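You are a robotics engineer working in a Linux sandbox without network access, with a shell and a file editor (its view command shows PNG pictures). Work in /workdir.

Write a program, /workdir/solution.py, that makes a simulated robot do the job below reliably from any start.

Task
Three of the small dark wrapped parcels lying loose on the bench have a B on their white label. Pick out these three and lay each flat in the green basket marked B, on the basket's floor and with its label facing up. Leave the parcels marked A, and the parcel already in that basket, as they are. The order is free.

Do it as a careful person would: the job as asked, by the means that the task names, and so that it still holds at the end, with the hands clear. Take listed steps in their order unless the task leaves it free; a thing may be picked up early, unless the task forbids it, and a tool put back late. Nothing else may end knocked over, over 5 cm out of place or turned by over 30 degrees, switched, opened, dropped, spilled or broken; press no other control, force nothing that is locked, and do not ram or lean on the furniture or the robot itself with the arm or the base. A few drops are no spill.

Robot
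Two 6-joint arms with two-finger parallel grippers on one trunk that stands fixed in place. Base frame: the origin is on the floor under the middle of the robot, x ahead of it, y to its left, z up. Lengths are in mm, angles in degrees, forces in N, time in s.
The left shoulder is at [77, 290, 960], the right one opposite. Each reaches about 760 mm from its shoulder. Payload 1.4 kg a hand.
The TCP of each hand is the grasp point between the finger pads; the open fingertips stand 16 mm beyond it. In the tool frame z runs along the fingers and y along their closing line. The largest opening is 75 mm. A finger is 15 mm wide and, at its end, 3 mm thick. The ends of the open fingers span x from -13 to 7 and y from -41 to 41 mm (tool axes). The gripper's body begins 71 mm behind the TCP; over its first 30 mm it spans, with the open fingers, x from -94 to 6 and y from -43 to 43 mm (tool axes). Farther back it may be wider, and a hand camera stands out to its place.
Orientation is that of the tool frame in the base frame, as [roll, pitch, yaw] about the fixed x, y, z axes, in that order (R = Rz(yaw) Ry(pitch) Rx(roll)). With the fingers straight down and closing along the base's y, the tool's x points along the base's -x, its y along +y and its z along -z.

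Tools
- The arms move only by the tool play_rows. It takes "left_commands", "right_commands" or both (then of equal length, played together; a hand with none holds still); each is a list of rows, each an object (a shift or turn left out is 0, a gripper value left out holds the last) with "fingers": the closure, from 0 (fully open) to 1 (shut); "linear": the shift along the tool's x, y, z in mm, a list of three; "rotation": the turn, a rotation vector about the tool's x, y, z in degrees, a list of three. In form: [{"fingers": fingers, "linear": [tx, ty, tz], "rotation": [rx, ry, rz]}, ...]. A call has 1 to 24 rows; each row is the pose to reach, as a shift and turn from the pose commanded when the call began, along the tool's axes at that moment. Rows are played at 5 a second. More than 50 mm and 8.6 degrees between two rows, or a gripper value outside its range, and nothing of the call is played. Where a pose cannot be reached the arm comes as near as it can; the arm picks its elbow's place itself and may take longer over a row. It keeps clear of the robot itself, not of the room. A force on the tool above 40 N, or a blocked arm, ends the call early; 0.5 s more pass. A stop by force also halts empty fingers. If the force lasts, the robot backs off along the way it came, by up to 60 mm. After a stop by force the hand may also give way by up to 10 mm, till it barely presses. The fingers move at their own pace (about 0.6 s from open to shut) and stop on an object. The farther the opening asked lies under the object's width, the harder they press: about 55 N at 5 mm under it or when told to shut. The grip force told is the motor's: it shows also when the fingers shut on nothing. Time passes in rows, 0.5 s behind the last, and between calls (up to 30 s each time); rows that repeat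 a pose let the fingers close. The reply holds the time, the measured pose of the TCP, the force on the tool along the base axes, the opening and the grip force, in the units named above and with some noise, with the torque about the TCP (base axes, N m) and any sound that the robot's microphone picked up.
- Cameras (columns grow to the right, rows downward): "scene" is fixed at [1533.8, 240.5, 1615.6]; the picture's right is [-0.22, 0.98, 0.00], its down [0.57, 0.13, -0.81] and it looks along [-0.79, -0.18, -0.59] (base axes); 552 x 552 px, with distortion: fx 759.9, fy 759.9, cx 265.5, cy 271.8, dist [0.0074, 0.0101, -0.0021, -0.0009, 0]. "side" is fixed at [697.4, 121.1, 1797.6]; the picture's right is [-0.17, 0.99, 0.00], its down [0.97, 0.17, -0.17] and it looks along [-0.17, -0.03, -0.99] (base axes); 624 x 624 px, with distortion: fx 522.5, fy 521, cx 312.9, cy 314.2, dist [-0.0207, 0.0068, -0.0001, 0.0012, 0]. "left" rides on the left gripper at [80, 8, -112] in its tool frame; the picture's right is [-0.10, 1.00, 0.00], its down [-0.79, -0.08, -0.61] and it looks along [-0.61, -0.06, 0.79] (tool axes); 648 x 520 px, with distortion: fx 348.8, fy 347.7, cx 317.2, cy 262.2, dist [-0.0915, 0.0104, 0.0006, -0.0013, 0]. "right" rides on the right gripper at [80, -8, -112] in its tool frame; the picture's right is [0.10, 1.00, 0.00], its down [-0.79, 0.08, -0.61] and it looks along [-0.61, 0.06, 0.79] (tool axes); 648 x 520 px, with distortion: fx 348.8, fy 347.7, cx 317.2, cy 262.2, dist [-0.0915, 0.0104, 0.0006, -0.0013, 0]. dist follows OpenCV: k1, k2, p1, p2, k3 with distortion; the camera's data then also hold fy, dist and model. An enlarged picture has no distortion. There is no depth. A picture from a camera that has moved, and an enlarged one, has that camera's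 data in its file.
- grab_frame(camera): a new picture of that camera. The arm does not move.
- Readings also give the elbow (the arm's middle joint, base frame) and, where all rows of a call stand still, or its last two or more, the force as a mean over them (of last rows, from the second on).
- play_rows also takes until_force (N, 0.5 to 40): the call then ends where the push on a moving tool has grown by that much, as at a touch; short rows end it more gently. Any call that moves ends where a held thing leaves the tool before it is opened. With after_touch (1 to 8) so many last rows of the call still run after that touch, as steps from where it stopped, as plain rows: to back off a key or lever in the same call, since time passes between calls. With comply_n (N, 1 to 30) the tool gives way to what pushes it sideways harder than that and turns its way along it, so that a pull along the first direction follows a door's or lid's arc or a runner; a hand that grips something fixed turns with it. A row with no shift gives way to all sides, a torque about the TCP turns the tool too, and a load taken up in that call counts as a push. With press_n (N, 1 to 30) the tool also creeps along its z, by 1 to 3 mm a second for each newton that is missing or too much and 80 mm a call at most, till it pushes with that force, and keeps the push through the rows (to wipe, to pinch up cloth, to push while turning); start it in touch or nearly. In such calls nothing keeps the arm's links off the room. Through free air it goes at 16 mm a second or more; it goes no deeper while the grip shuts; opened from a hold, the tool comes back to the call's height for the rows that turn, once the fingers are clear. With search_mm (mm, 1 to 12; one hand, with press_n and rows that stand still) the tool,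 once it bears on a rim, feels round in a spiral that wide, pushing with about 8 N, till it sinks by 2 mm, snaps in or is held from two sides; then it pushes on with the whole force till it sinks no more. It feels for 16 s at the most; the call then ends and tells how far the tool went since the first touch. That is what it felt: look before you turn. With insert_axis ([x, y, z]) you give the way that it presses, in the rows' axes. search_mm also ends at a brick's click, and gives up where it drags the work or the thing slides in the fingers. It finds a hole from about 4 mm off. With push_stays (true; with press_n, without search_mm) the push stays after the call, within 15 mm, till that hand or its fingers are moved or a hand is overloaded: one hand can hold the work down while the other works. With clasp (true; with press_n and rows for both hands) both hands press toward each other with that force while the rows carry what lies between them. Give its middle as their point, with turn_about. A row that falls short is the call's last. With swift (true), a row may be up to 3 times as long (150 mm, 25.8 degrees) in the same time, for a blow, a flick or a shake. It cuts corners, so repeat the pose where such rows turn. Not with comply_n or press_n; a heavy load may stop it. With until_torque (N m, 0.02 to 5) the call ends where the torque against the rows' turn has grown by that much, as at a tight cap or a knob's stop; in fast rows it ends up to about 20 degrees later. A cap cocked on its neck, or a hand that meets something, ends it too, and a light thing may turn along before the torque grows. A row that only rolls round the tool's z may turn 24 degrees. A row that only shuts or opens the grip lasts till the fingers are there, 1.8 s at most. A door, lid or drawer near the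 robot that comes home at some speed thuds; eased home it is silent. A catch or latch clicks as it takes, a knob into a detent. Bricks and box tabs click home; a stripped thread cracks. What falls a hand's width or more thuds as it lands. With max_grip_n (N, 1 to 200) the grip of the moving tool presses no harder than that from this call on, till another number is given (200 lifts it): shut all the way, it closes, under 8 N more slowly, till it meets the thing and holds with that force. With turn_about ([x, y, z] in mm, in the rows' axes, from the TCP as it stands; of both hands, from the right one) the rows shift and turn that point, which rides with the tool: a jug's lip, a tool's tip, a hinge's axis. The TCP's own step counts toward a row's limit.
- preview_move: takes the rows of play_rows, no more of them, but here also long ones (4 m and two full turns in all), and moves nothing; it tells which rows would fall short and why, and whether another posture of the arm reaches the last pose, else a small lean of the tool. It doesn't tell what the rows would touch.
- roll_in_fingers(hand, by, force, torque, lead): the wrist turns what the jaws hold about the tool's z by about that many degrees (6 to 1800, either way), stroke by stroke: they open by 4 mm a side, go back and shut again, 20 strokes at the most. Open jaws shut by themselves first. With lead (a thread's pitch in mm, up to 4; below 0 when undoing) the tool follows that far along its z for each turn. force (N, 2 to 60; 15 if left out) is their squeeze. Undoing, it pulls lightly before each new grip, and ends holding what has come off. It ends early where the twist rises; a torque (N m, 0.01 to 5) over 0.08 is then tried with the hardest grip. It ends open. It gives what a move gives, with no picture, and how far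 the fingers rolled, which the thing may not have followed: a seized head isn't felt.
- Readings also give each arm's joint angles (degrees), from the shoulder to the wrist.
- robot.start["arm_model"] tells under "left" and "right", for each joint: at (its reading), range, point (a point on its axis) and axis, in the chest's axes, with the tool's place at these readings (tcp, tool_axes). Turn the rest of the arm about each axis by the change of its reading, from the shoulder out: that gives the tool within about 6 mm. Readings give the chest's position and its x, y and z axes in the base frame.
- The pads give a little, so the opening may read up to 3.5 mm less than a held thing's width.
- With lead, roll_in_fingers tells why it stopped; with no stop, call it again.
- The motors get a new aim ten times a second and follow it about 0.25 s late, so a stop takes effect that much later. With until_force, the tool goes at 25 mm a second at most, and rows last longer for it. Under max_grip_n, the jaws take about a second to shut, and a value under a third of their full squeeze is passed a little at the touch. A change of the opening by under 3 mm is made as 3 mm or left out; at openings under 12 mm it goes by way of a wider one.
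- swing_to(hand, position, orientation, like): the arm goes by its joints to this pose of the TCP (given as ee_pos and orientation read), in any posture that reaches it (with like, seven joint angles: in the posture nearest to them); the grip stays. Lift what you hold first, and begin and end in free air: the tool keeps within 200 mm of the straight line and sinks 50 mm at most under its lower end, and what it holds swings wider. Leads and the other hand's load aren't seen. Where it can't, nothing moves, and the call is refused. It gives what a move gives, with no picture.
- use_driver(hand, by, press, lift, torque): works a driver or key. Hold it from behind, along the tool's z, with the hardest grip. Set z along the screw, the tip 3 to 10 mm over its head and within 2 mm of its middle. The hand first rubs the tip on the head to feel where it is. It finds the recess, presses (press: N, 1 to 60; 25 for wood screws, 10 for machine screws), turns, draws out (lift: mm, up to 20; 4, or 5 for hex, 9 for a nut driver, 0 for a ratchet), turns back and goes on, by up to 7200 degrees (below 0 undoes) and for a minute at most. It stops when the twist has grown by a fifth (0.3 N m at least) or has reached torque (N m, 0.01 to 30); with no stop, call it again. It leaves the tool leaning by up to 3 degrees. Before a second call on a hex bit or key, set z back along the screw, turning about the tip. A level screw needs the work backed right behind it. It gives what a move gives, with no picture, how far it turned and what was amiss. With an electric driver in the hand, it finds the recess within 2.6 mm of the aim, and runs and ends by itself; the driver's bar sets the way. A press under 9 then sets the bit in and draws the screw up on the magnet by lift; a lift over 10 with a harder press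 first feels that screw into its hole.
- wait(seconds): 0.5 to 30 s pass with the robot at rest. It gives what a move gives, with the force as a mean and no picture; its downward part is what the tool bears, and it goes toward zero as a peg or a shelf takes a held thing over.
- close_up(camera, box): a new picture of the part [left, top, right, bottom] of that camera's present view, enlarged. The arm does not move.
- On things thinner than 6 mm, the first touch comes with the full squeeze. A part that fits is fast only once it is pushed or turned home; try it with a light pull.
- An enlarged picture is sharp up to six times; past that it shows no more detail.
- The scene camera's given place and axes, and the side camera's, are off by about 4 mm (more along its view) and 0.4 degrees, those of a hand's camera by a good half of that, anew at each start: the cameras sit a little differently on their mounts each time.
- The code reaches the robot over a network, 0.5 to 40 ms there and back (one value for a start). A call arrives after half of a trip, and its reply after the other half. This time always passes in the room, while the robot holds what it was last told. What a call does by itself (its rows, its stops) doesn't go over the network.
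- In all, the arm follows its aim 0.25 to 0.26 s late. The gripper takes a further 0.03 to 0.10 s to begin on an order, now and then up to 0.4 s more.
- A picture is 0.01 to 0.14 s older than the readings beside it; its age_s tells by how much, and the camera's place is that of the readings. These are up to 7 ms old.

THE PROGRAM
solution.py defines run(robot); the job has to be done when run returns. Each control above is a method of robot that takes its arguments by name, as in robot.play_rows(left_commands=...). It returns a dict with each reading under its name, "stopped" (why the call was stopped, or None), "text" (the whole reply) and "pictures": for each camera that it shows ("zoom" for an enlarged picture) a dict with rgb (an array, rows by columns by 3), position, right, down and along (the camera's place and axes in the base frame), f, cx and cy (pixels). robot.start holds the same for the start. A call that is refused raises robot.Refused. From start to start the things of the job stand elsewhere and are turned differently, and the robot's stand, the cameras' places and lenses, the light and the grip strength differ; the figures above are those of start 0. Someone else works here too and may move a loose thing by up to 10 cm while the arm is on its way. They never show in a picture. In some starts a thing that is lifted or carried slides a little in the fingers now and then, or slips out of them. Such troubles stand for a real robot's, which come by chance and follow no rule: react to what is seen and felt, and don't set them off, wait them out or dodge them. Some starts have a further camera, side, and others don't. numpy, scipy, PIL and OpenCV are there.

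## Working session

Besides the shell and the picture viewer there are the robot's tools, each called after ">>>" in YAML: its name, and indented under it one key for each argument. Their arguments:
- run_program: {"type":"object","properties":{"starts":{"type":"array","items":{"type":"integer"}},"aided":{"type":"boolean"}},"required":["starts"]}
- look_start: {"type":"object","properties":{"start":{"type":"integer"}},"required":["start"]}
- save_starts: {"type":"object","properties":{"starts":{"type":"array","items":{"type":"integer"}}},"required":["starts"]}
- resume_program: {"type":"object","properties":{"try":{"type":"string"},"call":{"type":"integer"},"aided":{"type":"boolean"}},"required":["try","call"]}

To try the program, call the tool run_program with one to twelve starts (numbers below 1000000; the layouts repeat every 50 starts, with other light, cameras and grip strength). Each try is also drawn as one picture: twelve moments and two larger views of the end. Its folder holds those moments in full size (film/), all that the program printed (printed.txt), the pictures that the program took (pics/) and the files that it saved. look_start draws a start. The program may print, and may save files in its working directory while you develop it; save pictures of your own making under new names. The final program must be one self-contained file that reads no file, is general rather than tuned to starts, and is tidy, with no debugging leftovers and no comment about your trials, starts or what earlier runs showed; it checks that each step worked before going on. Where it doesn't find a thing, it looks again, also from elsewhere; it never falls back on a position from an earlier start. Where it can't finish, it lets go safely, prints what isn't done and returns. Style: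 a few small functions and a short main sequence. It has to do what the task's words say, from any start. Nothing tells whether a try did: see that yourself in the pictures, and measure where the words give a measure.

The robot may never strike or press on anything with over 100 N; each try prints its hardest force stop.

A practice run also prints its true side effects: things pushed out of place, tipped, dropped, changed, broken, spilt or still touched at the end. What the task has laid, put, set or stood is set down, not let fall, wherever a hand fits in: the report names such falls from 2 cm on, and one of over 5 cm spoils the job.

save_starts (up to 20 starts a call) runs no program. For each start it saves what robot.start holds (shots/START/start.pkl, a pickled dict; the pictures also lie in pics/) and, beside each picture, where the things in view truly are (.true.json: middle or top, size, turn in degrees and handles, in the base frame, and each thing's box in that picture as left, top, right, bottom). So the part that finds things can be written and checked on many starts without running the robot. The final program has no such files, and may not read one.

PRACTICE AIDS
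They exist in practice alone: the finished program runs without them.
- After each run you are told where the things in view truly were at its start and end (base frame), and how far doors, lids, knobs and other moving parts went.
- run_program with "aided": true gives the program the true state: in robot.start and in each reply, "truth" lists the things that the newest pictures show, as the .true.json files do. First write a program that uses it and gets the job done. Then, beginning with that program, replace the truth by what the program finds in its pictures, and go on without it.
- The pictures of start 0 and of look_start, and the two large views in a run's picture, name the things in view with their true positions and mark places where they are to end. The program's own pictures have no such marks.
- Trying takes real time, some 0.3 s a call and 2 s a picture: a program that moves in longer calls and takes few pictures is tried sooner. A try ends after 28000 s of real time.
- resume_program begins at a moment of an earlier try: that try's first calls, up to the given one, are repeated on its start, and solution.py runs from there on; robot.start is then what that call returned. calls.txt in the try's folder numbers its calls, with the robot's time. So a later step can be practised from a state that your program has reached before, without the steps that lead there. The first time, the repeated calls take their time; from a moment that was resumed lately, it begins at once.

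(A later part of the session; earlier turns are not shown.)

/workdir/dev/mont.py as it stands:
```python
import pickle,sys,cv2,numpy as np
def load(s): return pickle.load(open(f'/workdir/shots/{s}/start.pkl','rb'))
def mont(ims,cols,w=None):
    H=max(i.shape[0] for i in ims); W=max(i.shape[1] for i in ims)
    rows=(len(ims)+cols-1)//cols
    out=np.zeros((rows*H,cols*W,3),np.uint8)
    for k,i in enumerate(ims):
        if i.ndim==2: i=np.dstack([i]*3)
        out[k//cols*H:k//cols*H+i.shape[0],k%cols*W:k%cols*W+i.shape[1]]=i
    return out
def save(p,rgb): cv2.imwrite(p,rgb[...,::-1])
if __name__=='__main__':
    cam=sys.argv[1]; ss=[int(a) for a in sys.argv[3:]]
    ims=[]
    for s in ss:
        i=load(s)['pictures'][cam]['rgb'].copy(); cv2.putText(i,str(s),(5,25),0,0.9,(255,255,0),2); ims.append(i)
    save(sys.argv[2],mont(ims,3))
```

View /workdir/view/b.png

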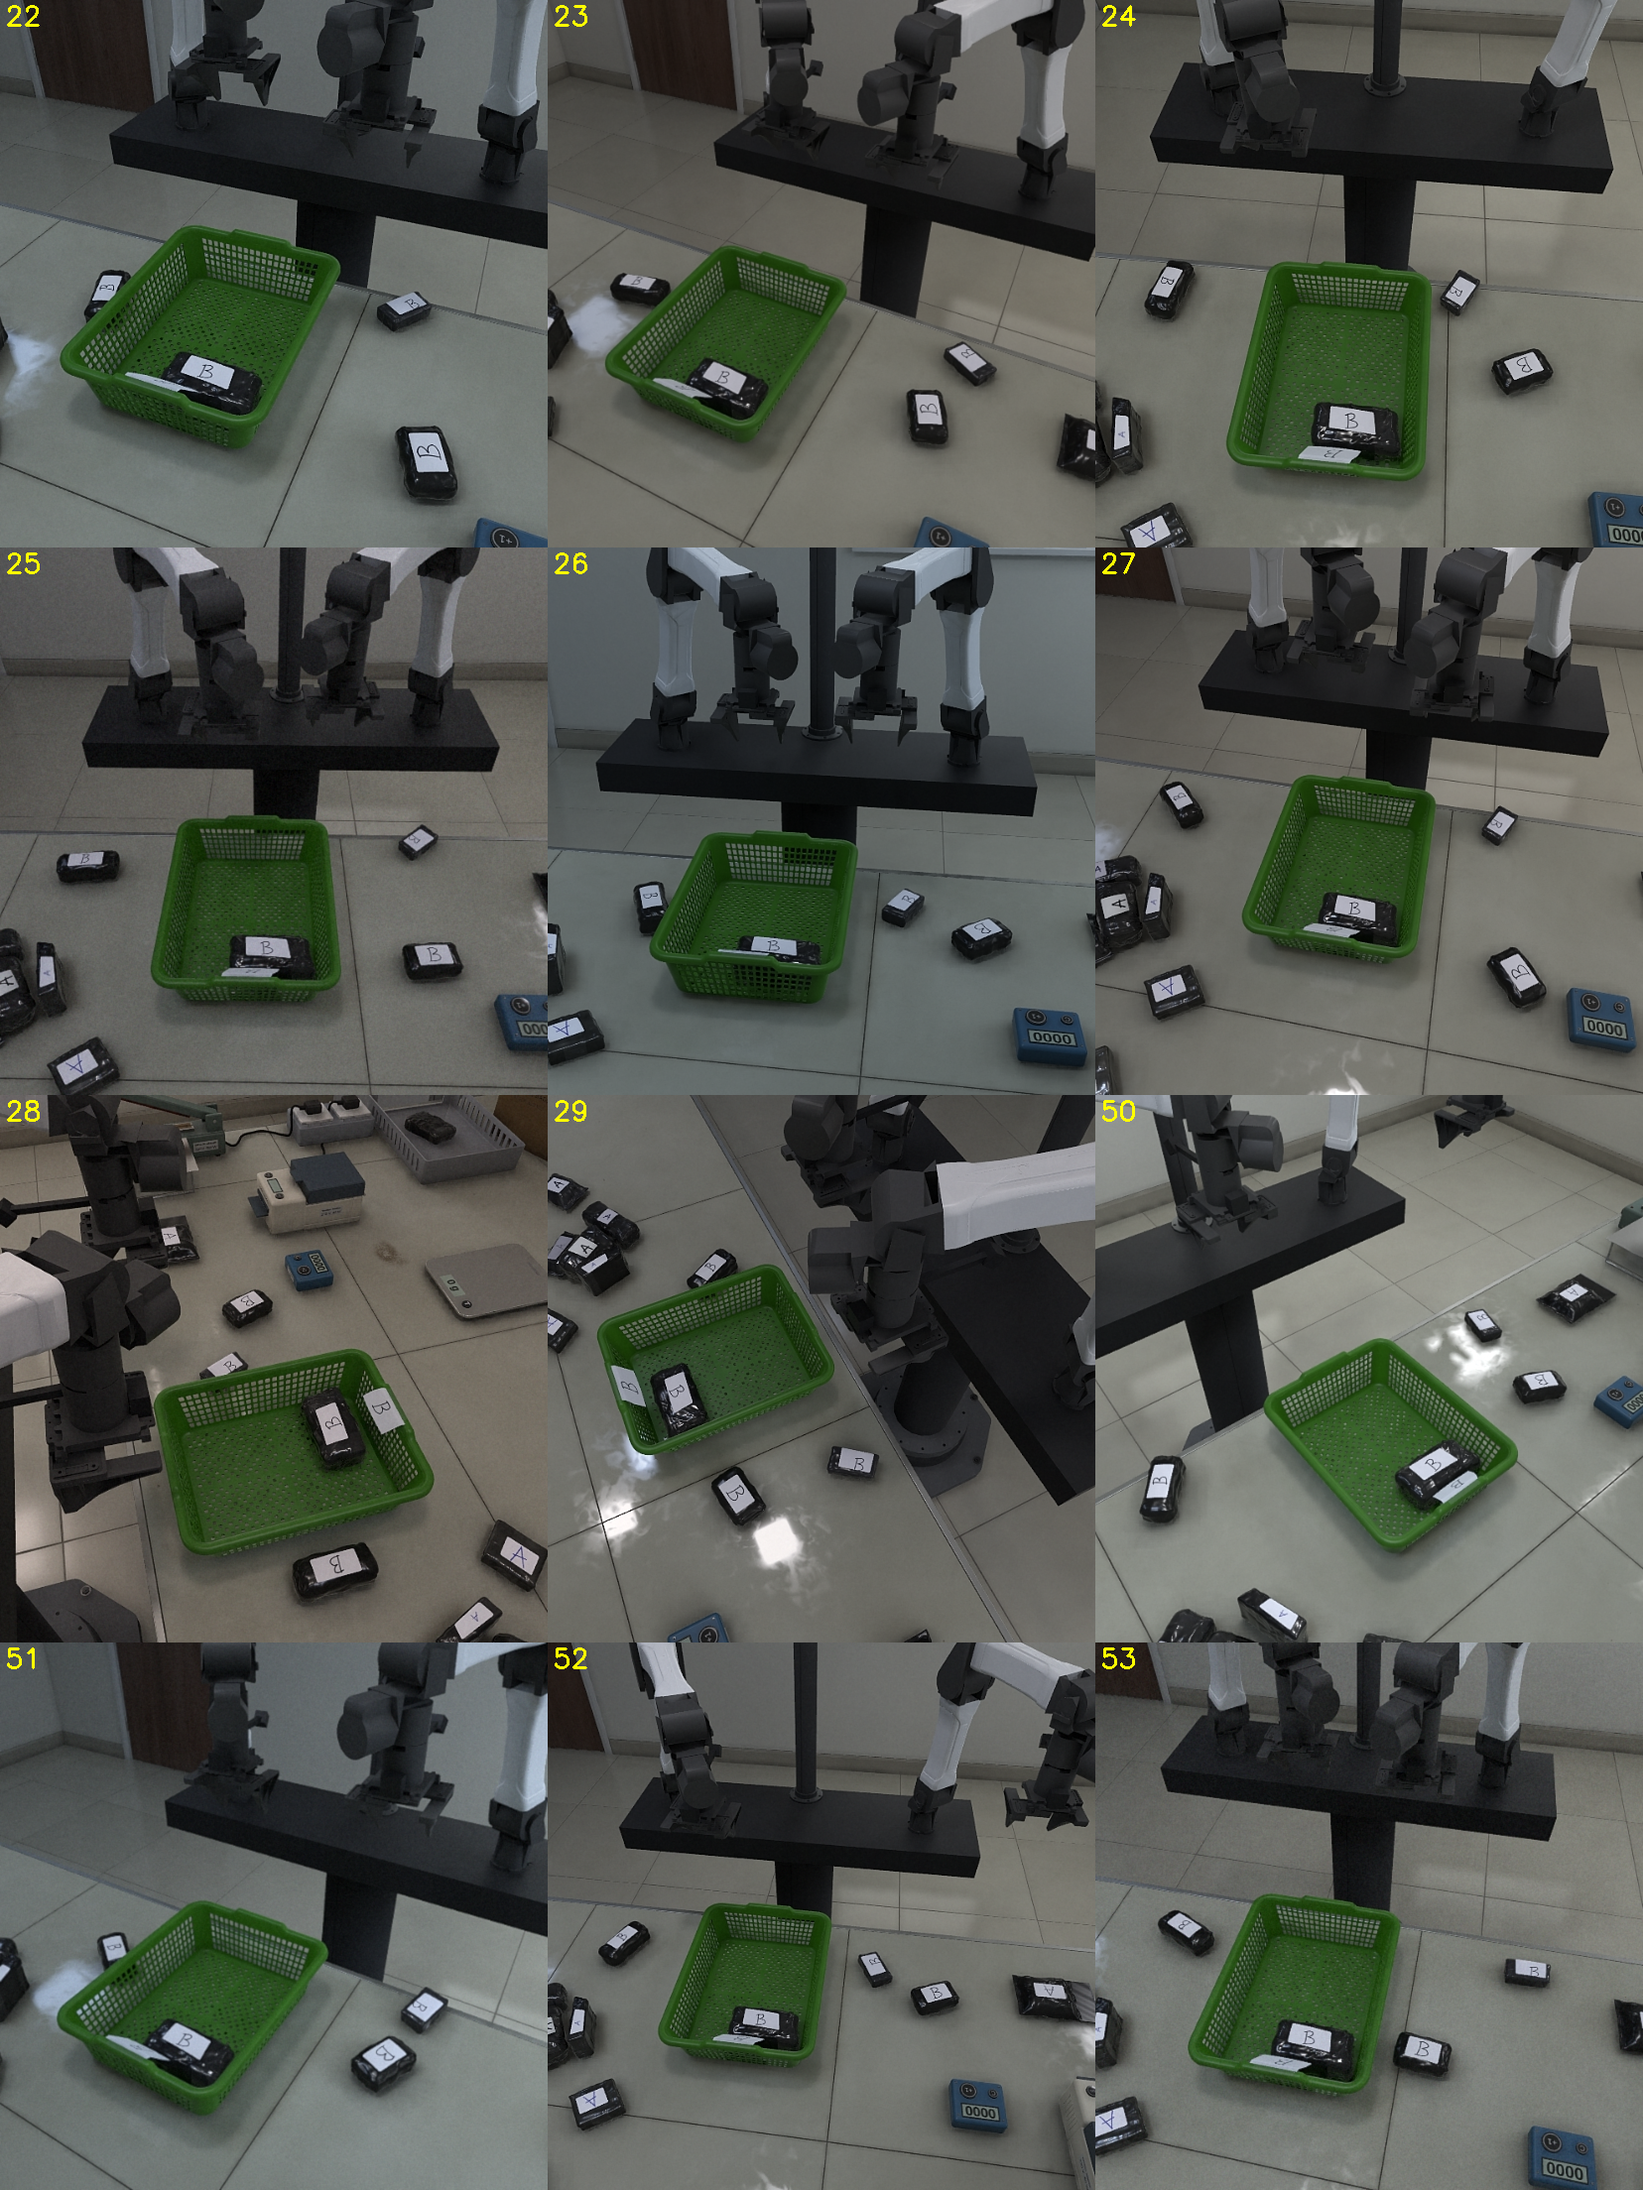

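```bash
cd /workdir; cat > dev/base.py <<'E'
import pickle, time
import numpy as np, cv2
from scipy.spatial.transform import Rotation as Rot

def rot_of(rpy): return Rot.from_euler('xyz', rpy, degrees=True).as_matrix()
def rpy_of(R): return Rot.from_matrix(R).as_euler('xyz', degrees=True)
def rv(v): return Rot.from_rotvec(v, degrees=True).as_matrix()
DOWN = np.diag([-1., 1, -1])
def tool(yaw, lean=0, roll=0): return rv([0,0,yaw]) @ rv([0,-lean,0]) @ rv([roll,0,0]) @ DOWN
class Bot:
    def __init__(s, robot): s.r=robot; s.last=robot.start; s.log=[]
    def pose(s,h): return np.array(s.last[h+'_ee_pos']), rot_of(s.last[h+'_orientation'])
    def call(s,name,**k):
        r=getattr(s.r,name)(**k)
        if 'left_ee_pos' in r or 'right_ee_pos' in r: s.last={**s.last,**r}
        s.log.append((name,k,r))
        return r
    def move(s,h,p,R,step=30,fingers=None,hold=0,**k):
        p0,R0=s.pose(h)
        d=R0.T@(np.array(p)-p0); w=Rot.from_matrix(R0.T@R).as_rotvec(degrees=True)
        n=int(max(1,np.ceil(np.linalg.norm(d)/step),np.ceil(np.linalg.norm(w)/8)))
        rows=[{'linear':(d*i/n).tolist(),'rotation':(w*i/n).tolist()} for i in range(1,n+1)]
        rows+= [dict(rows[-1])]*hold
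        if fingers is not None:
            for r in rows: r['fingers']=fingers
        r=s.call('play_rows',**{h+'_commands':rows},**k)
        p1,R1=s.pose(h)
        print('move',h,np.round(p),'err',(p1-p).round(1),Rot.from_matrix(R1@R.T).as_rotvec(degrees=True).round(1),'F',r[h+'_ft_force'],'q',r[h+'_joint angles'],r['stopped'],r['time'])
        return r
    def zoom(s,cam,p,half):
        c=s.r.start['pictures'][cam]; d=np.array(p)-c['position']; z=d@c['along']
        u=c['cx']+c['f']*(d@c['right'])/z; v=c['cy']+c['f']*(d@c['down'])/z; k=half*c['f']/z
        H,W=c['rgb'].shape[:2]
        return s.call('close_up',camera=cam,box=[int(max(0,u-k)),int(max(0,v-k)),int(min(W,u+k)),int(min(H,v+k))])
    def dump(s): pickle.dump((s.r.start,s.log),open('log.pkl','wb'))
E
cat dev/base.py > solution.py; cat >> solution.py <<'E'

def run(robot):
    b=Bot(robot); h='left'
    r=b.move(h,[480,250,960],tool(0)); print(r['text']); print(r.keys(), list(r['pictures']), r.get('truth'))
    b.move(h,[480,250,960],tool(0))
    b.move(h,[480,250,960],tool(0))
    for yaw,lean in [(0,0),(45,0),(90,0),(-90,0),(0,45),(90,45)]:
        b.move(h,[480,250,860],tool(yaw,lean))
        b.move(h,[480,250,860],tool(yaw,lean))
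        p,R=b.pose(h)
        for cam in ['scene','side']:
            r=b.zoom(cam,p+R@[0,0,-80],150)
        b.call('grab_frame',camera=h)
    print(r['text']); print({k:v for k,v in r['pictures']['zoom'].items() if k!='rgb'}, r['pictures']['zoom']['rgb'].shape)
    r=robot.preview_move(left_commands=[{'linear':[0,0,500]}]); print(r)
    b.dump()
E
```

```text
(no output)
```

>>> run_program:
  starts: [0]
  aided: true

```text
start 0: the program ran to its end; ended at 21 s after 34 calls; force stops 0; side effects: none; picture: runs/003_start0/film.png
truly, at the start (base frame, mm): 8 by 4 by 2 cm boxed parcel middle [511.0, 343.0, 762.0], turned 163.0 degrees; basket middle [640.0, -20.0, 800.0], turned -90.0 degrees; 9 by 6 by 3 cm bundled parcel middle [696.0, 297.0, 767.0], turned -115.0 degrees; 11 by 5 by 4 cm bundled parcel middle [480.0, -337.0, 771.0], turned 144.0 degrees
truly, at the end (base frame, mm): 8 by 4 by 2 cm boxed parcel middle [511.0, 343.0, 762.0], turned 163.0 degrees; basket middle [640.0, -20.0, 800.0], turned -90.0 degrees; 9 by 6 by 3 cm bundled parcel middle [696.0, 297.0, 767.0], turned -115.0 degrees; 11 by 5 by 4 cm bundled parcel middle [480.0, -337.0, 771.0], turned 144.0 degrees; unsealed soft mailer middle [570.0, 568.0, 765.0], turned -90.0 degrees; parcel counter add key middle [799.0, 374.0, 781.0], slid to -0.0 (shut 0.0, open 2.0); 13 by 7 by 5 cm bundled parcel middle [725.0, 16.0, 778.0], turned -90.0 degrees; parcel counter clear key middle [799.0, 414.0, 781.0], slid to -0.0 (shut 0.0, open 2.0); parcel counter middle [815.0, 390.0, 765.0], turned -90.0 degrees; label printer print key middle [802.0, 550.0, 833.0], slid to -0.0 (shut 0.0, open 2.0)
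truly, parts that move: parcel counter add key slides from 0 (shut) to 2 (open) mm: -0 at the start, -0 to -0 on the way, -0 at the end; parcel counter clear key slides from 0 (shut) to 2 (open) mm: -0 at the start, -0 to -0 on the way, -0 at the end; label printer print key slides from 0 (shut) to 2 (open) mm: -0 at the start, -0 to -0 on the way, -0 at the end
.8, 15.1, 0.0, 126.4, -6.2, 98.1, 7.7] None 16.9
move left [480 250 860] err [-0.2 -1.5  0.6] [-0.2 -0.1 -0.4] F [2.8, -0.5, 0.0] q [8.6, 14.3, 0.0, 127.1, -6.2, 95.7, 6.0] None 17.6
move left [480 250 860] err [-0.7  1.5  7.3] [ 0.2 -0.6 -0.5] F [-5.9, 2.8, -1.2] q [18.0, 46.9, 0.0, 69.2, 80.2, 132.8, 114.2] None 20.6
move left [480 250 860] err [ 1.2 -0.6  0.4] [-0.2 -0.1  0.2] F [-7.2, 2.2, -1.0] q [17.9, 48.6, 0.0, 67.6, 80.9, 132.1, 114.8] None 21.4
3.57 times; it has an f, cx and cy of its own
{'position': array([ 697.4,  121.1, 1797.6]), 'right': array([-0.1693,  0.9856,  0.    ]), 'down': array([ 0.9712,  0.1668, -0.1701]), 'along': array([-0.1677, -0.0288, -0.9854]), 'f': 1865.6, 'cx': 89.9, 'cy': 413.1, 'age_s': 0.028} (624, 624, 3)
{'stopped': None, 'text': 'every row is in reach', 'every row is in reach': '', 'truth': [{'name': '8 by 4 by 2 cm boxed parcel', 'centre': [511.0, 343.0, 762.0], 'size': [78.0, 44.0, 23.0], 'yaw': 163.0, 'tilt': 0, 'foot_top_z': [750.0, 773.0]}, {'name': 'basket', 'centre': [640.0, -20.0, 800.0], 'size': [269.0, 342.0, 100.0], 'yaw': -90.0, 'tilt': 0, 'foot_top_z': [750.0, 850.0]}, {'name': '9 by 6 by 3 cm bundled parcel', 'centre': [696.0, 297.0, 767.0], 'size': [86.0, 57.0, 33.0], 'yaw': -115.0, 'tilt': 0, 'foot_top_z': [750.0, 783.0]}, {'name': '11 by 5 by 4 cm bundled parcel', 'centre': [480.0, -337.0, 771.0], 'size': [109.0, 50.0, 42.0], 'yaw': 144.0, 'tilt': 0, 'foot_top_z':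 [750.0, 792.0]}, {'name': 'unsealed soft mailer', 'centre': [570.0, 568.0, 765.0], 'size': [151.0, 95.0, 30.0], 'yaw': -90.0, 'tilt': 0, 'foot_top_z': [750.0, 780.0]}, {'name': 'parcel counter add key', 'centre': [799.0, 374.0, 781.0], 'handles': [[799.0, 374.0, 783.0]], 'moves': 'slides', 'axis': [0.0, 0.0, -1.0], 'now': -0.0, 'shut_open': [0.0, 2.0]}, {'name': '13 by 7 by 5 cm bundled parcel', 'centre': [725.0, 16.0, 778.0], 'size': [131.0, 71.0, 48.0], 'yaw': -90.0, 'tilt': 0, 'foot_top_z': [754.0, 802.0]}, {'name': 'parcel counter clear key', 'centre': [799.0, 414.0, 781.0], 'handles': [[799.0, 414.0, 783.0]], 'moves': 'slides', 'axis': [0.0, 0.0, -1.0], 'now': -0.0, 'shut_open': [0.0, 2.0]}, {'name': 'parcel counter', 'centre': [815.0, 390.0, 765.0], 'size': [85.0, 75.0, 30.0], 'yaw': -90.0, 'tilt': 0, 'foot_top_z': [750.0, 780.0]}, {'name': 'label printer print key', 'centre': [802.0, 550.0, 833.0], 'handles': [[802.0, 550.0, 835.0]], 'moves': 'slides', 'axis': [0.0, 0.0, -1.0], 'now': -0.0, 'shut_open': [0.0, 2.0]}], 'pictures': {}}
```

```bash
cd /workdir; cd runs/003_start0; ls . pics; cut -c1-420 printed.txt | head -50; cat calls.txt | head -8; cd ../..; python3 - <<'E'
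import sys; sys.path.insert(0,'dev')
from mont import *
st,log=pickle.load(open('runs/003_start0/log.pkl','rb'))
ims=[r['pictures']['zoom']['rgb'] for n,k,r in log if n=='close_up']
ims=[(255*(i/255.)**0.55).astype(np.uint8) for i in ims]
save('view/a.png',mont(ims[0::2],3)); save('view/b.png',mont(ims[1::2],3))
ims=[r['pictures']['left']['rgb'] for n,k,r in log if n=='grab_frame']
save('view/c.png',mont(ims,3))
E
```

```text
.:
calls.txt
film
film.png
log.pkl
pics
printed.txt
solution.py

pics:
000_left.json
000_left.png
000_right.json
000_right.png
000_scene.json
000_scene.png
000_side.json
000_side.png
007_zoom.json
007_zoom.png
008_zoom.json
008_zoom.png
009_left.json
009_left.png
012_zoom.json
012_zoom.png
013_zoom.json
013_zoom.png
014_left.json
014_left.png
018_zoom.json
018_zoom.png
019_zoom.json
019_zoom.png
020_left.json
020_left.png
023_zoom.json
023_zoom.png
024_zoom.json
024_zoom.png
025_left.json
025_left.png
029_zoom.json
029_zoom.png
030_zoom.json
030_zoom.png
031_left.json
031_left.png
034_zoom.json
034_zoom.png
035_zoom.json
035_zoom.png
036_left.json
036_left.png
move left [480 250 960] err [-19.8 -14.5   6.5] [-0.2 -0.8 -0.1] F [0.5, -0.7, 0.3] q [8.2, 42.6, 0.0, 48.9, 87.6, 89.9, 8.2] None 2.2
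time: 2.2
left_ee_pos: [460.2, 235.5, 966.5]
left_orientation: [-179.8, 0.8, 179.9]
left_ft_force: [0.5, -0.7, 0.3]
left_moment: [-0.01, -0.02, 0.05]
left_gripper_width: 75.2
left_finger_force: 0.0
left_joint angles: [8.2, 42.6, 0.0, 48.9, 87.6, 89.9, 8.2]
left_elbow: [257.0, 272.0, 1154.0]
left hand out of reach, approached as far as the arm can: row 8 (row 8: joint 4 at its end (1 is at the shoulder); short by 23.0 mm and 0.0 degrees)
right_ee_pos: [259.8, -80.0, 982.1]
right_orientation: [179.5, -0.1, -179.9]
right_ft_force: [0.6, 0.3, -0.2]
right_moment: [0.04, -0.01, 0.03]
right_gripper_width: 75.2
right_finger_force: 0.0
right_joint angles: [41.9, 12.0, 0.0, 90.8, 76.9, 89.6, 41.7]
right_elbow: [115.9, -249.8, 1218.0]
left joints allow a turn about the tool's z of: [130.0, -110.0]
chest position: [-0.0, 0.0, 959.9]
chest axes: [[1.0, 0.0, 0.0], [0.0, 1.0, 0.0], [0.0, 0.0, 1.0]]
dict_keys(['stopped', 'text', 'time', 'left_ee_pos', 'left_orientation', 'left_ft_force', 'left_moment', 'left_gripper_width', 'left_finger_force', 'left_joint angles', 'left_elbow', 'left hand out of reach, approached as far as the arm can', 'right_ee_pos', 'right_orientation', 'right_ft_force', 'right_moment', 'right_gripper_width', 'right_finger_force', 'right_joint angles', 'right_elbow', "left joints allow a tur
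move left [480 250 960] err [-14.2  -9.4   1.8] [-0.2 -0.8 -0.1] F [7.8, -1.4, 2.6] q [7.5, 44.1, 0.0, 47.5, 87.6, 89.9, 7.4] None 3.0
move left [480 250 960] err [-13.9  -6.    1.4] [-0.2 -0.7 -0. ] F [-5.5, -0.4, -0.6] q [7.1, 44.1, 0.0, 47.5, 87.6, 89.9, 7.1] None 3.7
move left [480 250 860] err [1.8 0.2 4.5] [-0.1 -0.6  0.1] F [0.6, -0.8, 2.3] q [6.1, 47.8, 0.0, 63.1, 68.4, 90.0, 6.2] None 5.0
move left [480 250 860] err [ 0.5  0.2 -0.5] [0.  0.  0.1] F [-2.9, -0.5, 0.9] q [6.1, 48.3, 0.0, 63.6, 68.0, 90.0, 6.2] None 5.8
move left [480 250 860] err [ -2.    0.4 -11.8] [ 0.1  1.6 -0.6] F [-1.8, 0.3, -0.7] q [2.4, 46.2, 0.0, 70.2, 65.2, 90.0, 46.8] None 7.8
move left [480 250 860] err [1.6 0.3 1.3] [ 0.  -0.3  0.1] F [3.7, -1.2, -1.5] q [2.4, 44.3, 0.0, 70.3, 65.2, 90.0, 47.4] None 8.5
move left [480 250 860] err [-1.5 -1.  -1.5] [ 0.   0.3 -0.1] F [1.2, 0.0, -0.9] q [0.9, 36.8, 0.0, 83.6, 59.8, 90.0, 90.9] None 10.3
move left [480 250 860] err [-0.9  0.4 -0.6] [0.1 0.1 0. ] F [4.1, 1.0, -0.1] q [0.8, 36.7, 0.0, 83.7, 59.8, 90.1, 90.8] None 11.0
move left [480 250 860] err [-0.4  2.5  1.5] [ 1.000e-01  0.000e+00 -1.552e+02] F [4.3, 0.6, 0.1] q [1.1, 32.5, 0.0, 89.9, 57.4, 90.1, 115.8] None 12.4
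move left [480 250 860] err [-0.4  3.5  1.6] [ 1.000e-01 -3.000e-01 -1.551e+02] F [3.8, -0.5, 0.0] q [0.9, 32.5, 0.0, 89.9, 57.4, 89.8, 115.8] None 13.1
move left [480 250 860] err [ 3.1  1.9 -0.6] [ 0.3 -0.2  2.4] F [6.5, -1.8, -1.8] q [8.8, 15.1, 0.0, 126.4, -6.2, 98.1, 7.7] None 16.9
move left [480 250 860] err [-0.2 -1.5  0.6] [-0.2 -0.1 -0.4] F [2.8, -0.5, 0.0] q [8.6, 14.3, 0.0, 127.1, -6.2, 95.7, 6.0] None 17.6
move left [480 250 860] err [-0.7  1.5  7.3] [ 0.2 -0.6 -0.5] F [-5.9, 2.8, -1.2] q [18.0, 46.9, 0.0, 69.2, 80.2, 132.8, 114.2] None 20.6
move left [480 250 860] err [ 1.2 -0.6  0.4] [-0.2 -0.1  0.2] F [-7.2, 2.2, -1.0] q [17.9, 48.6, 0.0, 67.6, 80.9, 132.1, 114.8] None 21.4
3.57 times; it has an f, cx and cy of its own
{'position': array([ 697.4,  121.1, 1797.6]), 'right': array([-0.1693,  0.9856,  0.    ]), 'down': array([ 0.9712,  0.1668, -0.1701]), 'along': array([-0.1677, -0.0288, -0.9854]), 'f': 1865.6, 'cx': 89.9, 'cy': 413.1, 'age_s': 0.028} (624, 624, 3)
{'stopped': None, 'text': 'every row is in reach', 'every row is in reach': '', 'truth': [{'name': '8 by 4 by 2 cm boxed parcel', 'centre': [511.0, 343.0, 762.0], 'size': [78.0, 44.0, 23.0], 'yaw': 163.0, 'tilt': 0, 'foot_top_z': [750.0, 773.0]}, {'name': 'basket', 'centre': [640.0, -20.0, 800.0], 'size': [269.0, 342.0, 100.0], 'yaw': -90.0, 'tilt': 0, 'foot_top_z': [750.0, 850.0]}, {'name': '9 by 6 by 3 cm bundled p
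1 2.2 s play_rows
2 3.0 s play_rows
3 3.7 s play_rows
4 5.0 s play_rows
5 5.8 s play_rows
6 5.8 s close_up
7 5.8 s close_up
8 5.8 s grab_frame
```

View /workdir/view/a.png

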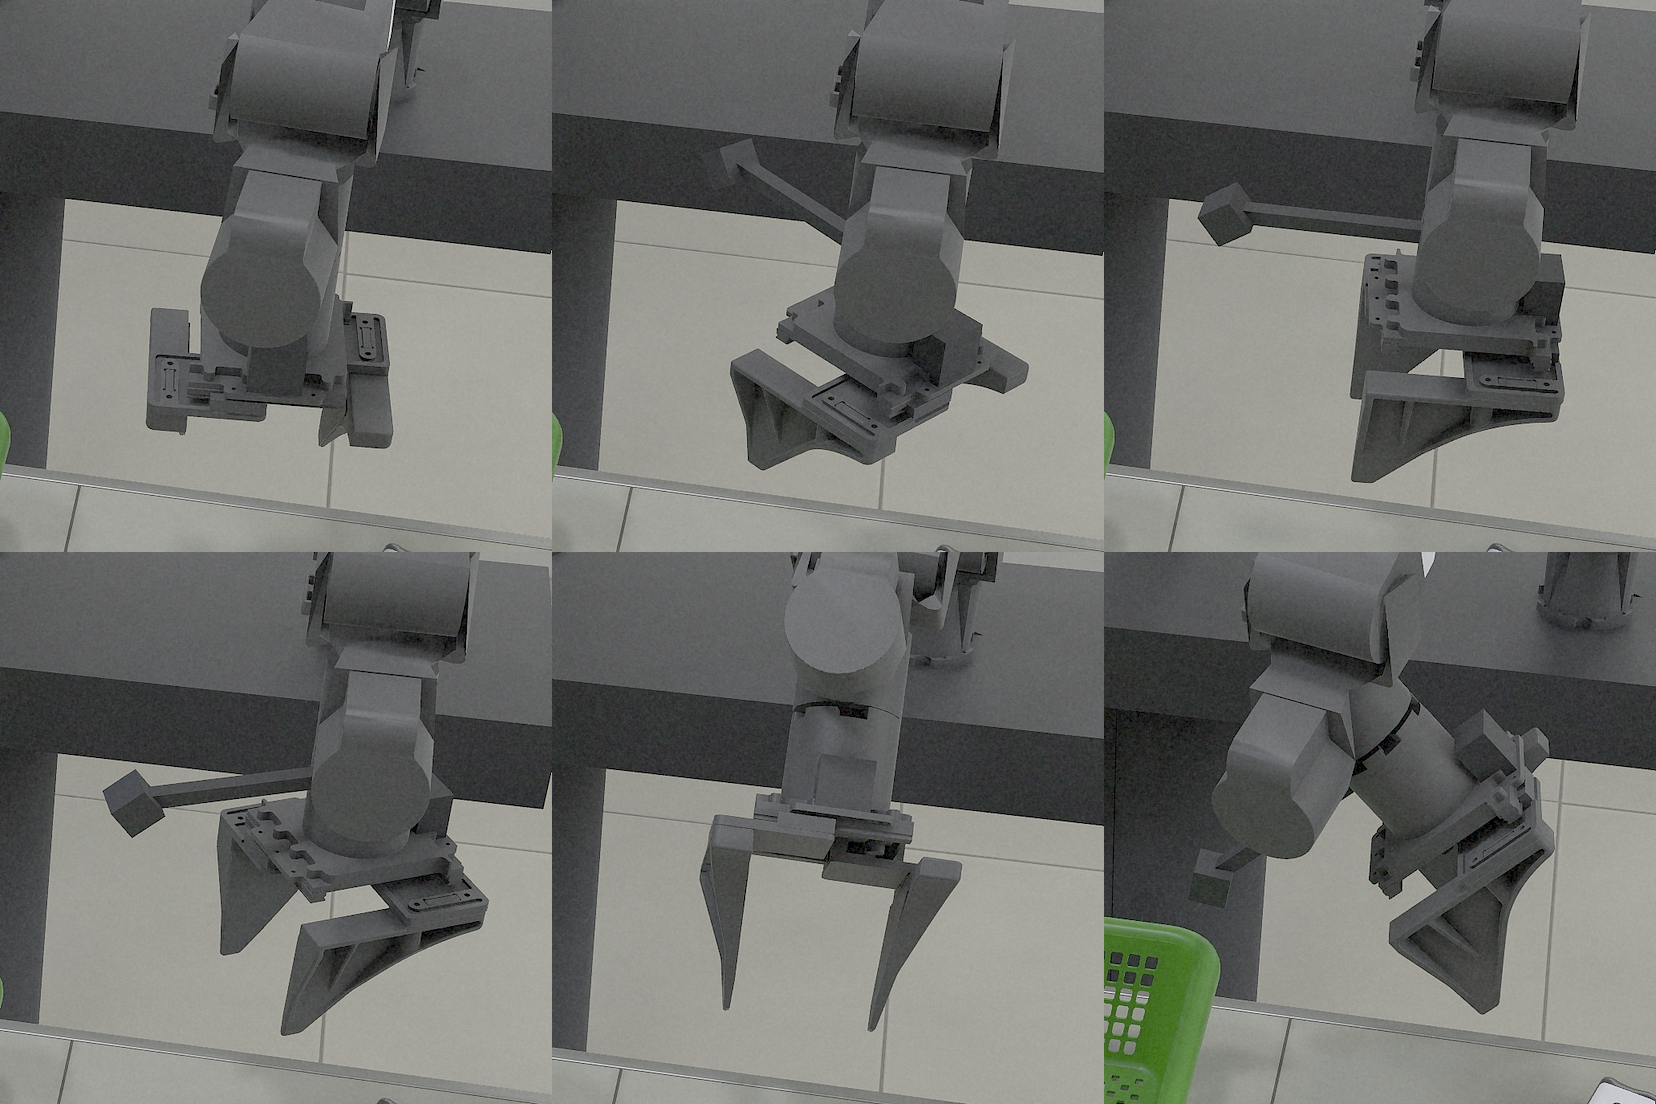

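View /workdir/view/b.png

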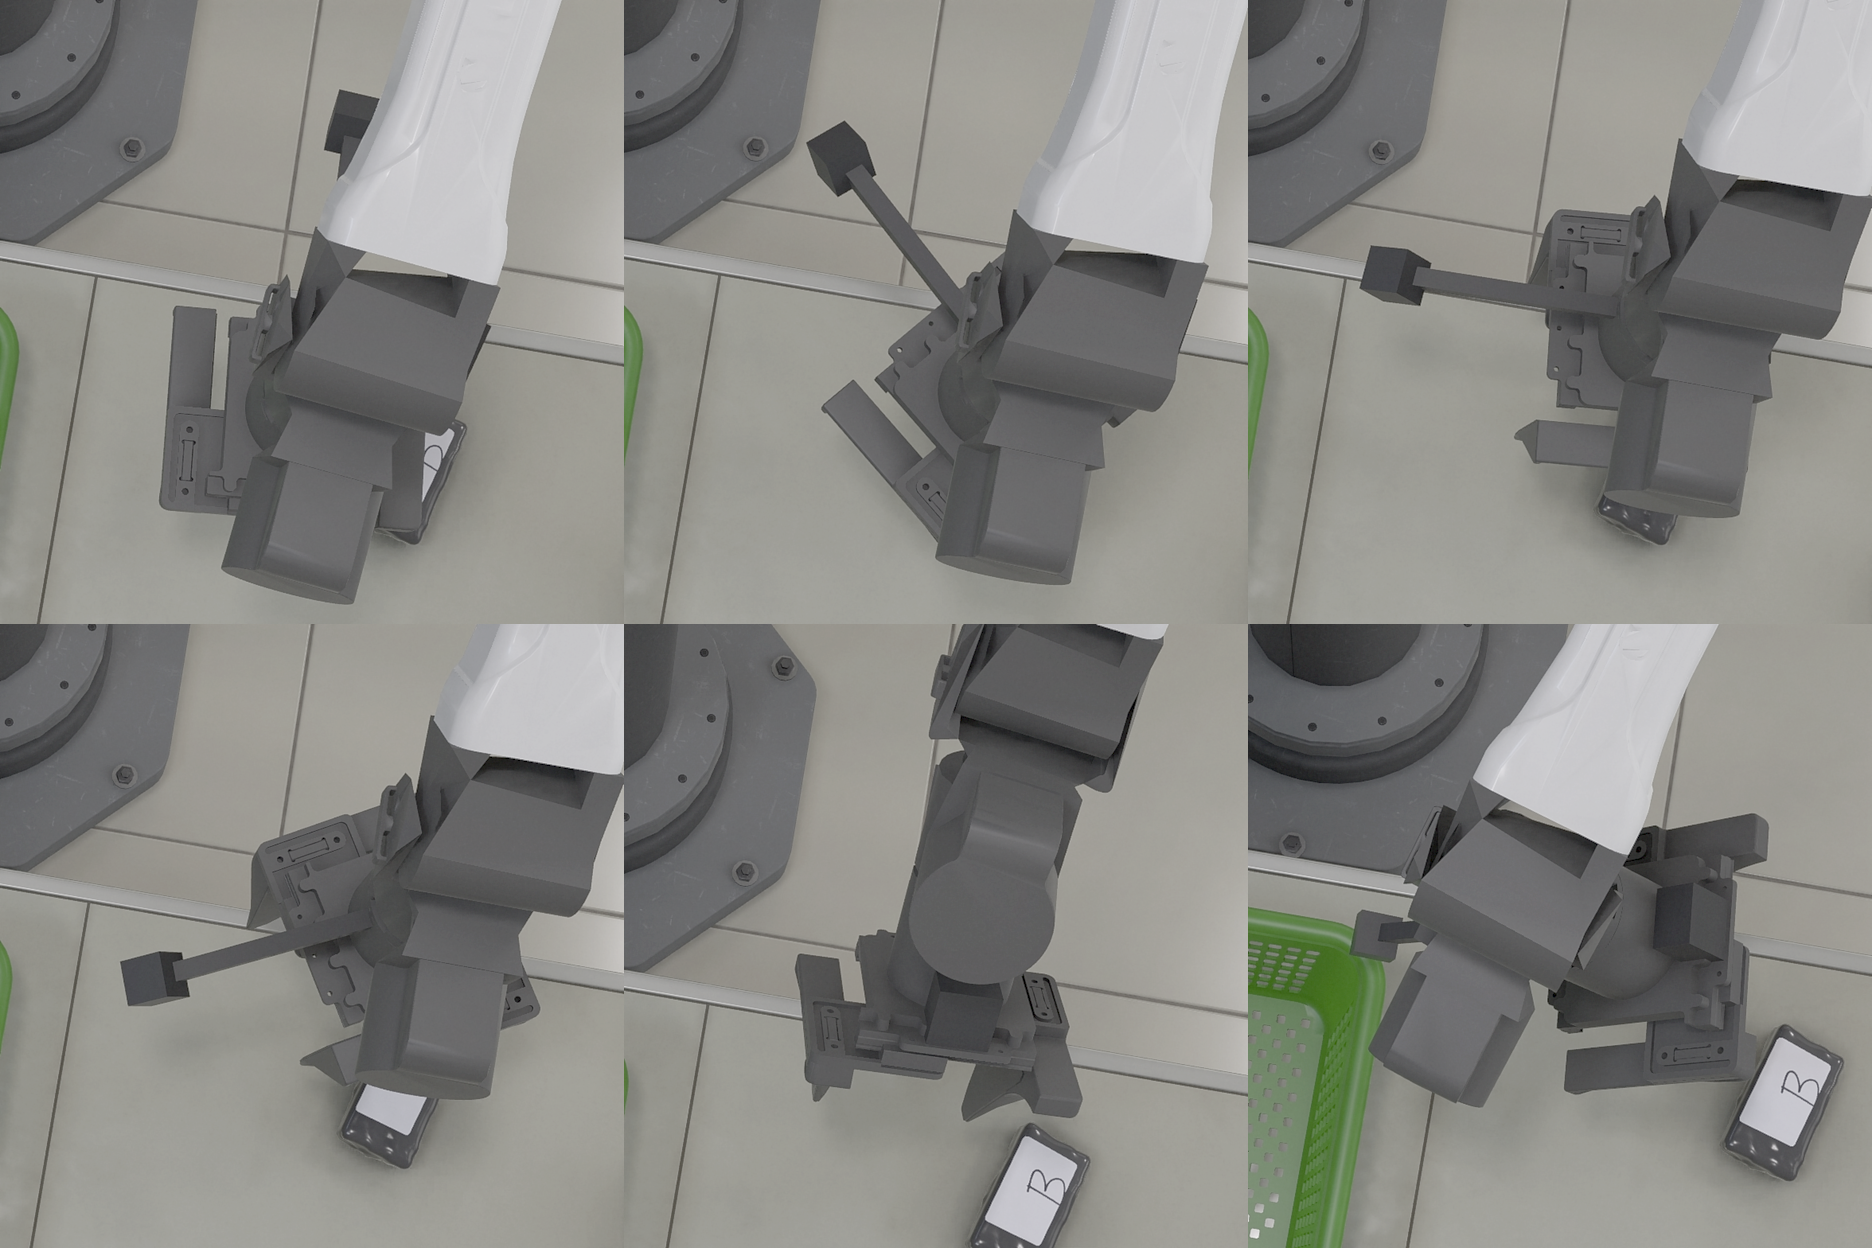

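View /workdir/view/c.png

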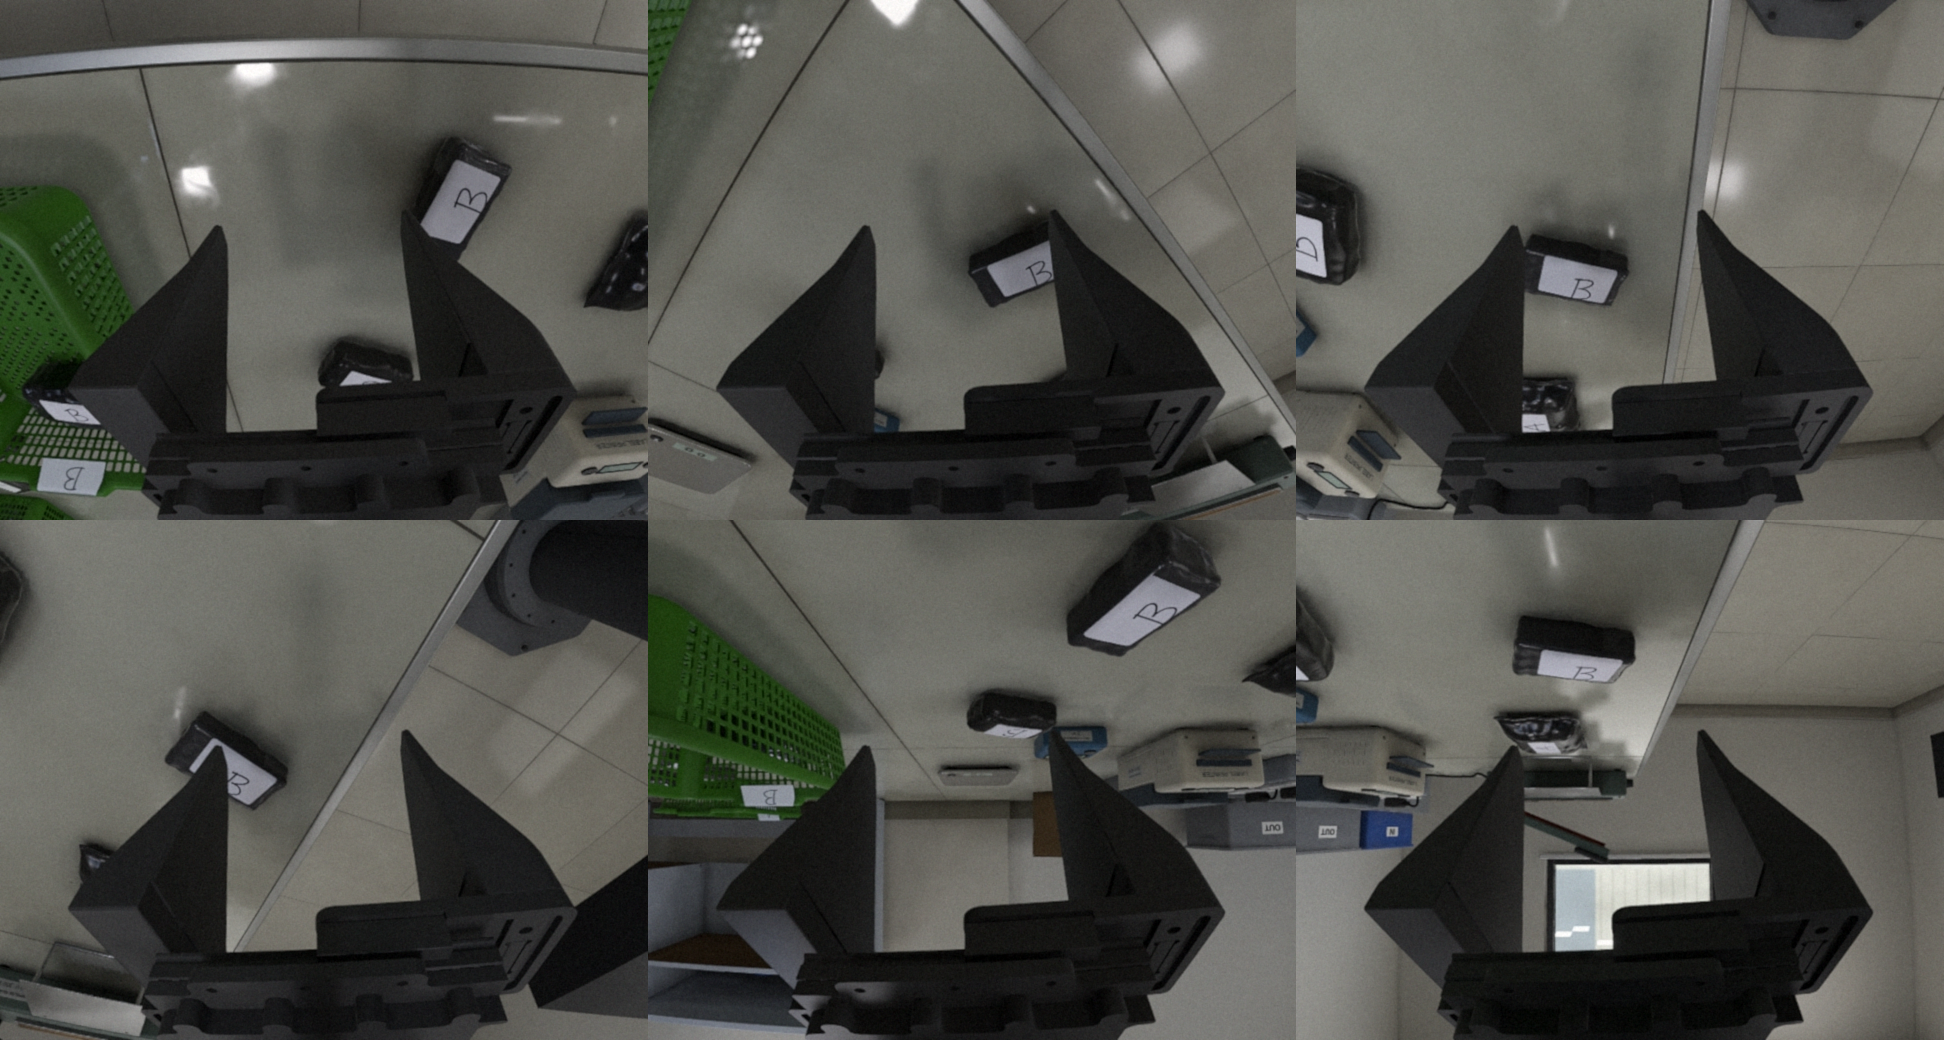

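```bash
cd /workdir; cat > dev/util.py <<'E'
import sys,json,glob,os; sys.path.insert(0,'/workdir/dev')
from mont import *
from base import *
from scipy.optimize import least_squares
np.set_printoptions(suppress=True,precision=1,linewidth=200)
def proj(c,P):
    d=np.asarray(P,float)-c['position']; z=d@c['along']; x=d@c['right']/z; y=d@c['down']/z
    if 'dist' in c:
        k1,k2,p1,p2,k3=c['dist']; r=x*x+y*y; g=1+k1*r+k2*r*r+k3*r**3
        x,y=x*g+2*p1*x*y+p2*(r+2*x*x), y*g+p1*(r+2*y*y)+2*p2*x*y
    return np.stack([c['cx']+c['f']*x,c['cy']+c.get('fy',c['f'])*y],-1)
def corners(t):
    s=np.array([[i,j,k] for i in(-.5,.5) for j in(-.5,.5) for k in(-.5,.5)])*t['size']
    return s@rv([0,0,t['yaw']]).T+t['centre']
def moved(c,x,about):
    R=rv(x[3:]); c=dict(c); c['position']=about+R@(c['position']-about)+x[:3]
    for k in('right','down','along'): c[k]=R@c[k]
    return c
def pose_err(c,things,about):
    H,W=c['rgb'].shape[:2]
    things=[t for t in things if 'size' in t and 'box' in t and t['tilt']==0 and ((corners(t)-c['position'])@c['along']).min()>40]
    def res(x):
        cc=moved(c,x,about); o=[]
        for t in things:
            u=proj(cc,corners(t)); b=np.r_[u.min(0),u.max(0)]; B=np.array(t['box'])
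            if B[0]>1 and B[1]>1 and B[2]<W-2 and B[3]<H-2: o+=list(b-B)
        return np.r_[o,x[:3]/30,x[3:]/20]
    r=least_squares(res,np.zeros(6),loss='soft_l1')
    return r.x,np.sqrt(np.mean(r.fun[:-6]**2)) if len(r.fun)>6 else 0,(len(r.fun)-6)//4
def truth(s):
    T={}
    for f in glob.glob(f'/workdir/shots/{s}/pics/*.true.json'):
        for t in json.load(open(f))['things']: T[t['name']]=t
    return T
E
python3 - <<'E'
import sys; sys.path.insert(0,'dev')
from util import *
for s in range(14):
    st=load(s)
    for h in ['left','right','scene']:
        th=json.load(open(f'shots/{s}/pics/000_{h}.true.json'))['things']
        x,e,n=pose_err(st['pictures'][h],th,np.array(st.get(h+'_ee_pos',[550,0,770])))
        print(s,h,x,round(e,1),n,end=' | ')
    print()
st,log=pickle.load(open('runs/003_start0/log.pkl','rb'))
for n,k,r in log:
    if n=='play_rows': last=r
    if n=='grab_frame':
        print(list(r.keys())[:6], [(t['name'][:6],t.get('box')) for t in r['truth']][:4]); print(pose_err(r['pictures']['left'],r['truth'],np.array(last['left_ee_pos'])))
E
```

```text
0 left [-8.4 -0.3  4.  -0.7 -2.9  5.4] 15.8 3 | 0 right [-60.3   5.6 -73.    0.1 -15.9   1. ] 15.1 3 | 0 scene [ 8.6  2.1 22.1  0.5  3.1 -1. ] 5.2 4 | 
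1 left [-14.9  -2.9 104.2   1.2   9.    5.1] 10.2 3 | 1 right [-40.3  27.9  -4.6   1.   -8.6   2.8] 7.7 5 | 1 scene [14.3 17.9 28.1  0.9  4.2 -1.7] 7.1 5 | 
2 left [-25.7 -10.5  -8.4   0.7  -6.4   0.5] 11.2 4 | 2 right [-18.   -5.3  -4.7   0.7   0.2  -5.3] 16.2 4 | 2 scene [-9.7 16.4 27.9  3.9 -2.2  0.7] 5.2 5 | 
3 left [-45.2 -10.8 -26.8   2.5  -7.2   4.2] 7.7 4 | 3 right [-39.5  39.4  -9.4  -2.6  -7.7  -1.8] 7.4 2 | 3 scene [15.   9.8  7.7  0.2  5.5 -0.9] 7.0 4 | 
4 left [-14.  -10.5 277.2   0.8  18.9   3.5] 10.2 2 | 4 right [-147.7   88.6 -100.7  -15.9  -23.   -14.3] 29.5 3 | 4 scene [ 18.9 -28.1  27.    0.1   8.5   0.6] 6.0 5 | 
5 left [ -8.8 -29.1   8.7   2.   -3.5   3.6] 9.0 5 | 5 right [-19.   11.8  23.5  -1.5   0.9  -4.6] 25.4 5 | 5 scene [22.7  6.5 23.1  0.1  0.8 -1.4] 7.1 5 | 
6 left [-30.9 -13.9  -7.4   3.3  -6.6  -7.4] 17.3 3 | 6 right [-21.3   7.4   7.6  -0.3  -1.   -2.9] 9.9 5 | 6 scene [20.1 17.7 20.2  0.8  2.8 -1.8] 5.7 5 | 
7 left [-68.4  -9.5 -23.5   1.  -11.6   4.7] 10.1 3 | 7 right [-43.2  22.4 -30.2  -4.1 -10.4   1.7] 27.1 3 | 7 scene [19.6 19.5 60.5  1.9 -4.4 -1.3] 8.5 4 | 
8 left [-25.9 -11.1   3.   -2.3  -6.2   2.9] 8.3 3 | 8 right [-18.5  15.   -0.7  -0.6  -3.   -0.7] 6.6 4 | 8 scene [14.4  0.4  3.9 -0.3  9.6 -1.8] 4.0 4 | 
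9 left [-2.   0.4  0.9 -2.7 -0.2  4. ] 23.9 2 | 9 right [ -80.1   -5.4 -105.5   -1.1  -20.7    0.4] 7.8 3 | 9 scene [18.4 -1.1 32.4 -0.2 -0.9 -0.8] 5.1 4 | 
10 left [-53.1 -14.   11.5   0.2  -4.5   5.3] 3.5 2 | 10 right [-92.7  44.7 -15.9  -2.4 -10.2 -11.8] 8.9 3 | 10 scene [ 5.3  7.8 18.3 -0.3  2.3 -0.5] 7.9 4 | 
11 left [ -76.5 -126.7   14.1   10.4   -5.2   10.4] 9.6 3 | 11 right [-45.5  32.  -44.7  -5.1 -10.   -5.4] 24.7 4 | 11 scene [27.1  1.1 17.8  1.7 14.4 -0.9] 3.9 5 | 
12 left [-15.2 -11.3  -9.6  -1.9  -3.2   1.2] 18.5 4 | 12 right [-13.   22.9  12.3  -2.8  -3.7  -2.1] 12.2 4 | 12 scene [ 0.8 12.5 17.4  1.2  2.8 -0.1] 5.8 5 | 
13 left [ -3.4 -12.6  32.9  -1.1   2.2   2.7] 7.7 4 | 13 right [-12.6  11.3  10.7  -1.8  -3.4  -0.9] 10.4 5 | 13 scene [ 5.3 -1.  33.6  0.4 -2.4 -1. ] 9.3 5 | 
['stopped', 'text', 'taken', 'truth', 'pictures'] [('8 by 4', None), ('basket', None), ('9 by 6', None), ('11 by ', None)]
(array([0., 0., 0., 0., 0., 0.]), 0, 0)
['stopped', 'text', 'taken', 'truth', 'pictures'] [('8 by 4', None), ('basket', None), ('9 by 6', None), ('11 by ', None)]
(array([0., 0., 0., 0., 0., 0.]), 0, 0)
['stopped', 'text', 'taken', 'truth', 'pictures'] [('8 by 4', None), ('basket', None), ('9 by 6', None), ('11 by ', None)]
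(array([0., 0., 0., 0., 0., 0.]), 0, 0)
['stopped', 'text', 'taken', 'truth', 'pictures'] [('8 by 4', None), ('basket', None), ('9 by 6', None), ('11 by ', None)]
(array([0., 0., 0., 0., 0., 0.]), 0, 0)
['stopped', 'text', 'taken', 'truth', 'pictures'] [('8 by 4', None), ('basket', None), ('9 by 6', None), ('11 by ', None)]
(array([0., 0., 0., 0., 0., 0.]), 0, 0)
['stopped', 'text', 'taken', 'truth', 'pictures'] [('8 by 4', None), ('basket', None), ('9 by 6', None), ('11 by ', None)]
(array([0., 0., 0., 0., 0., 0.]), 0, 0)
```

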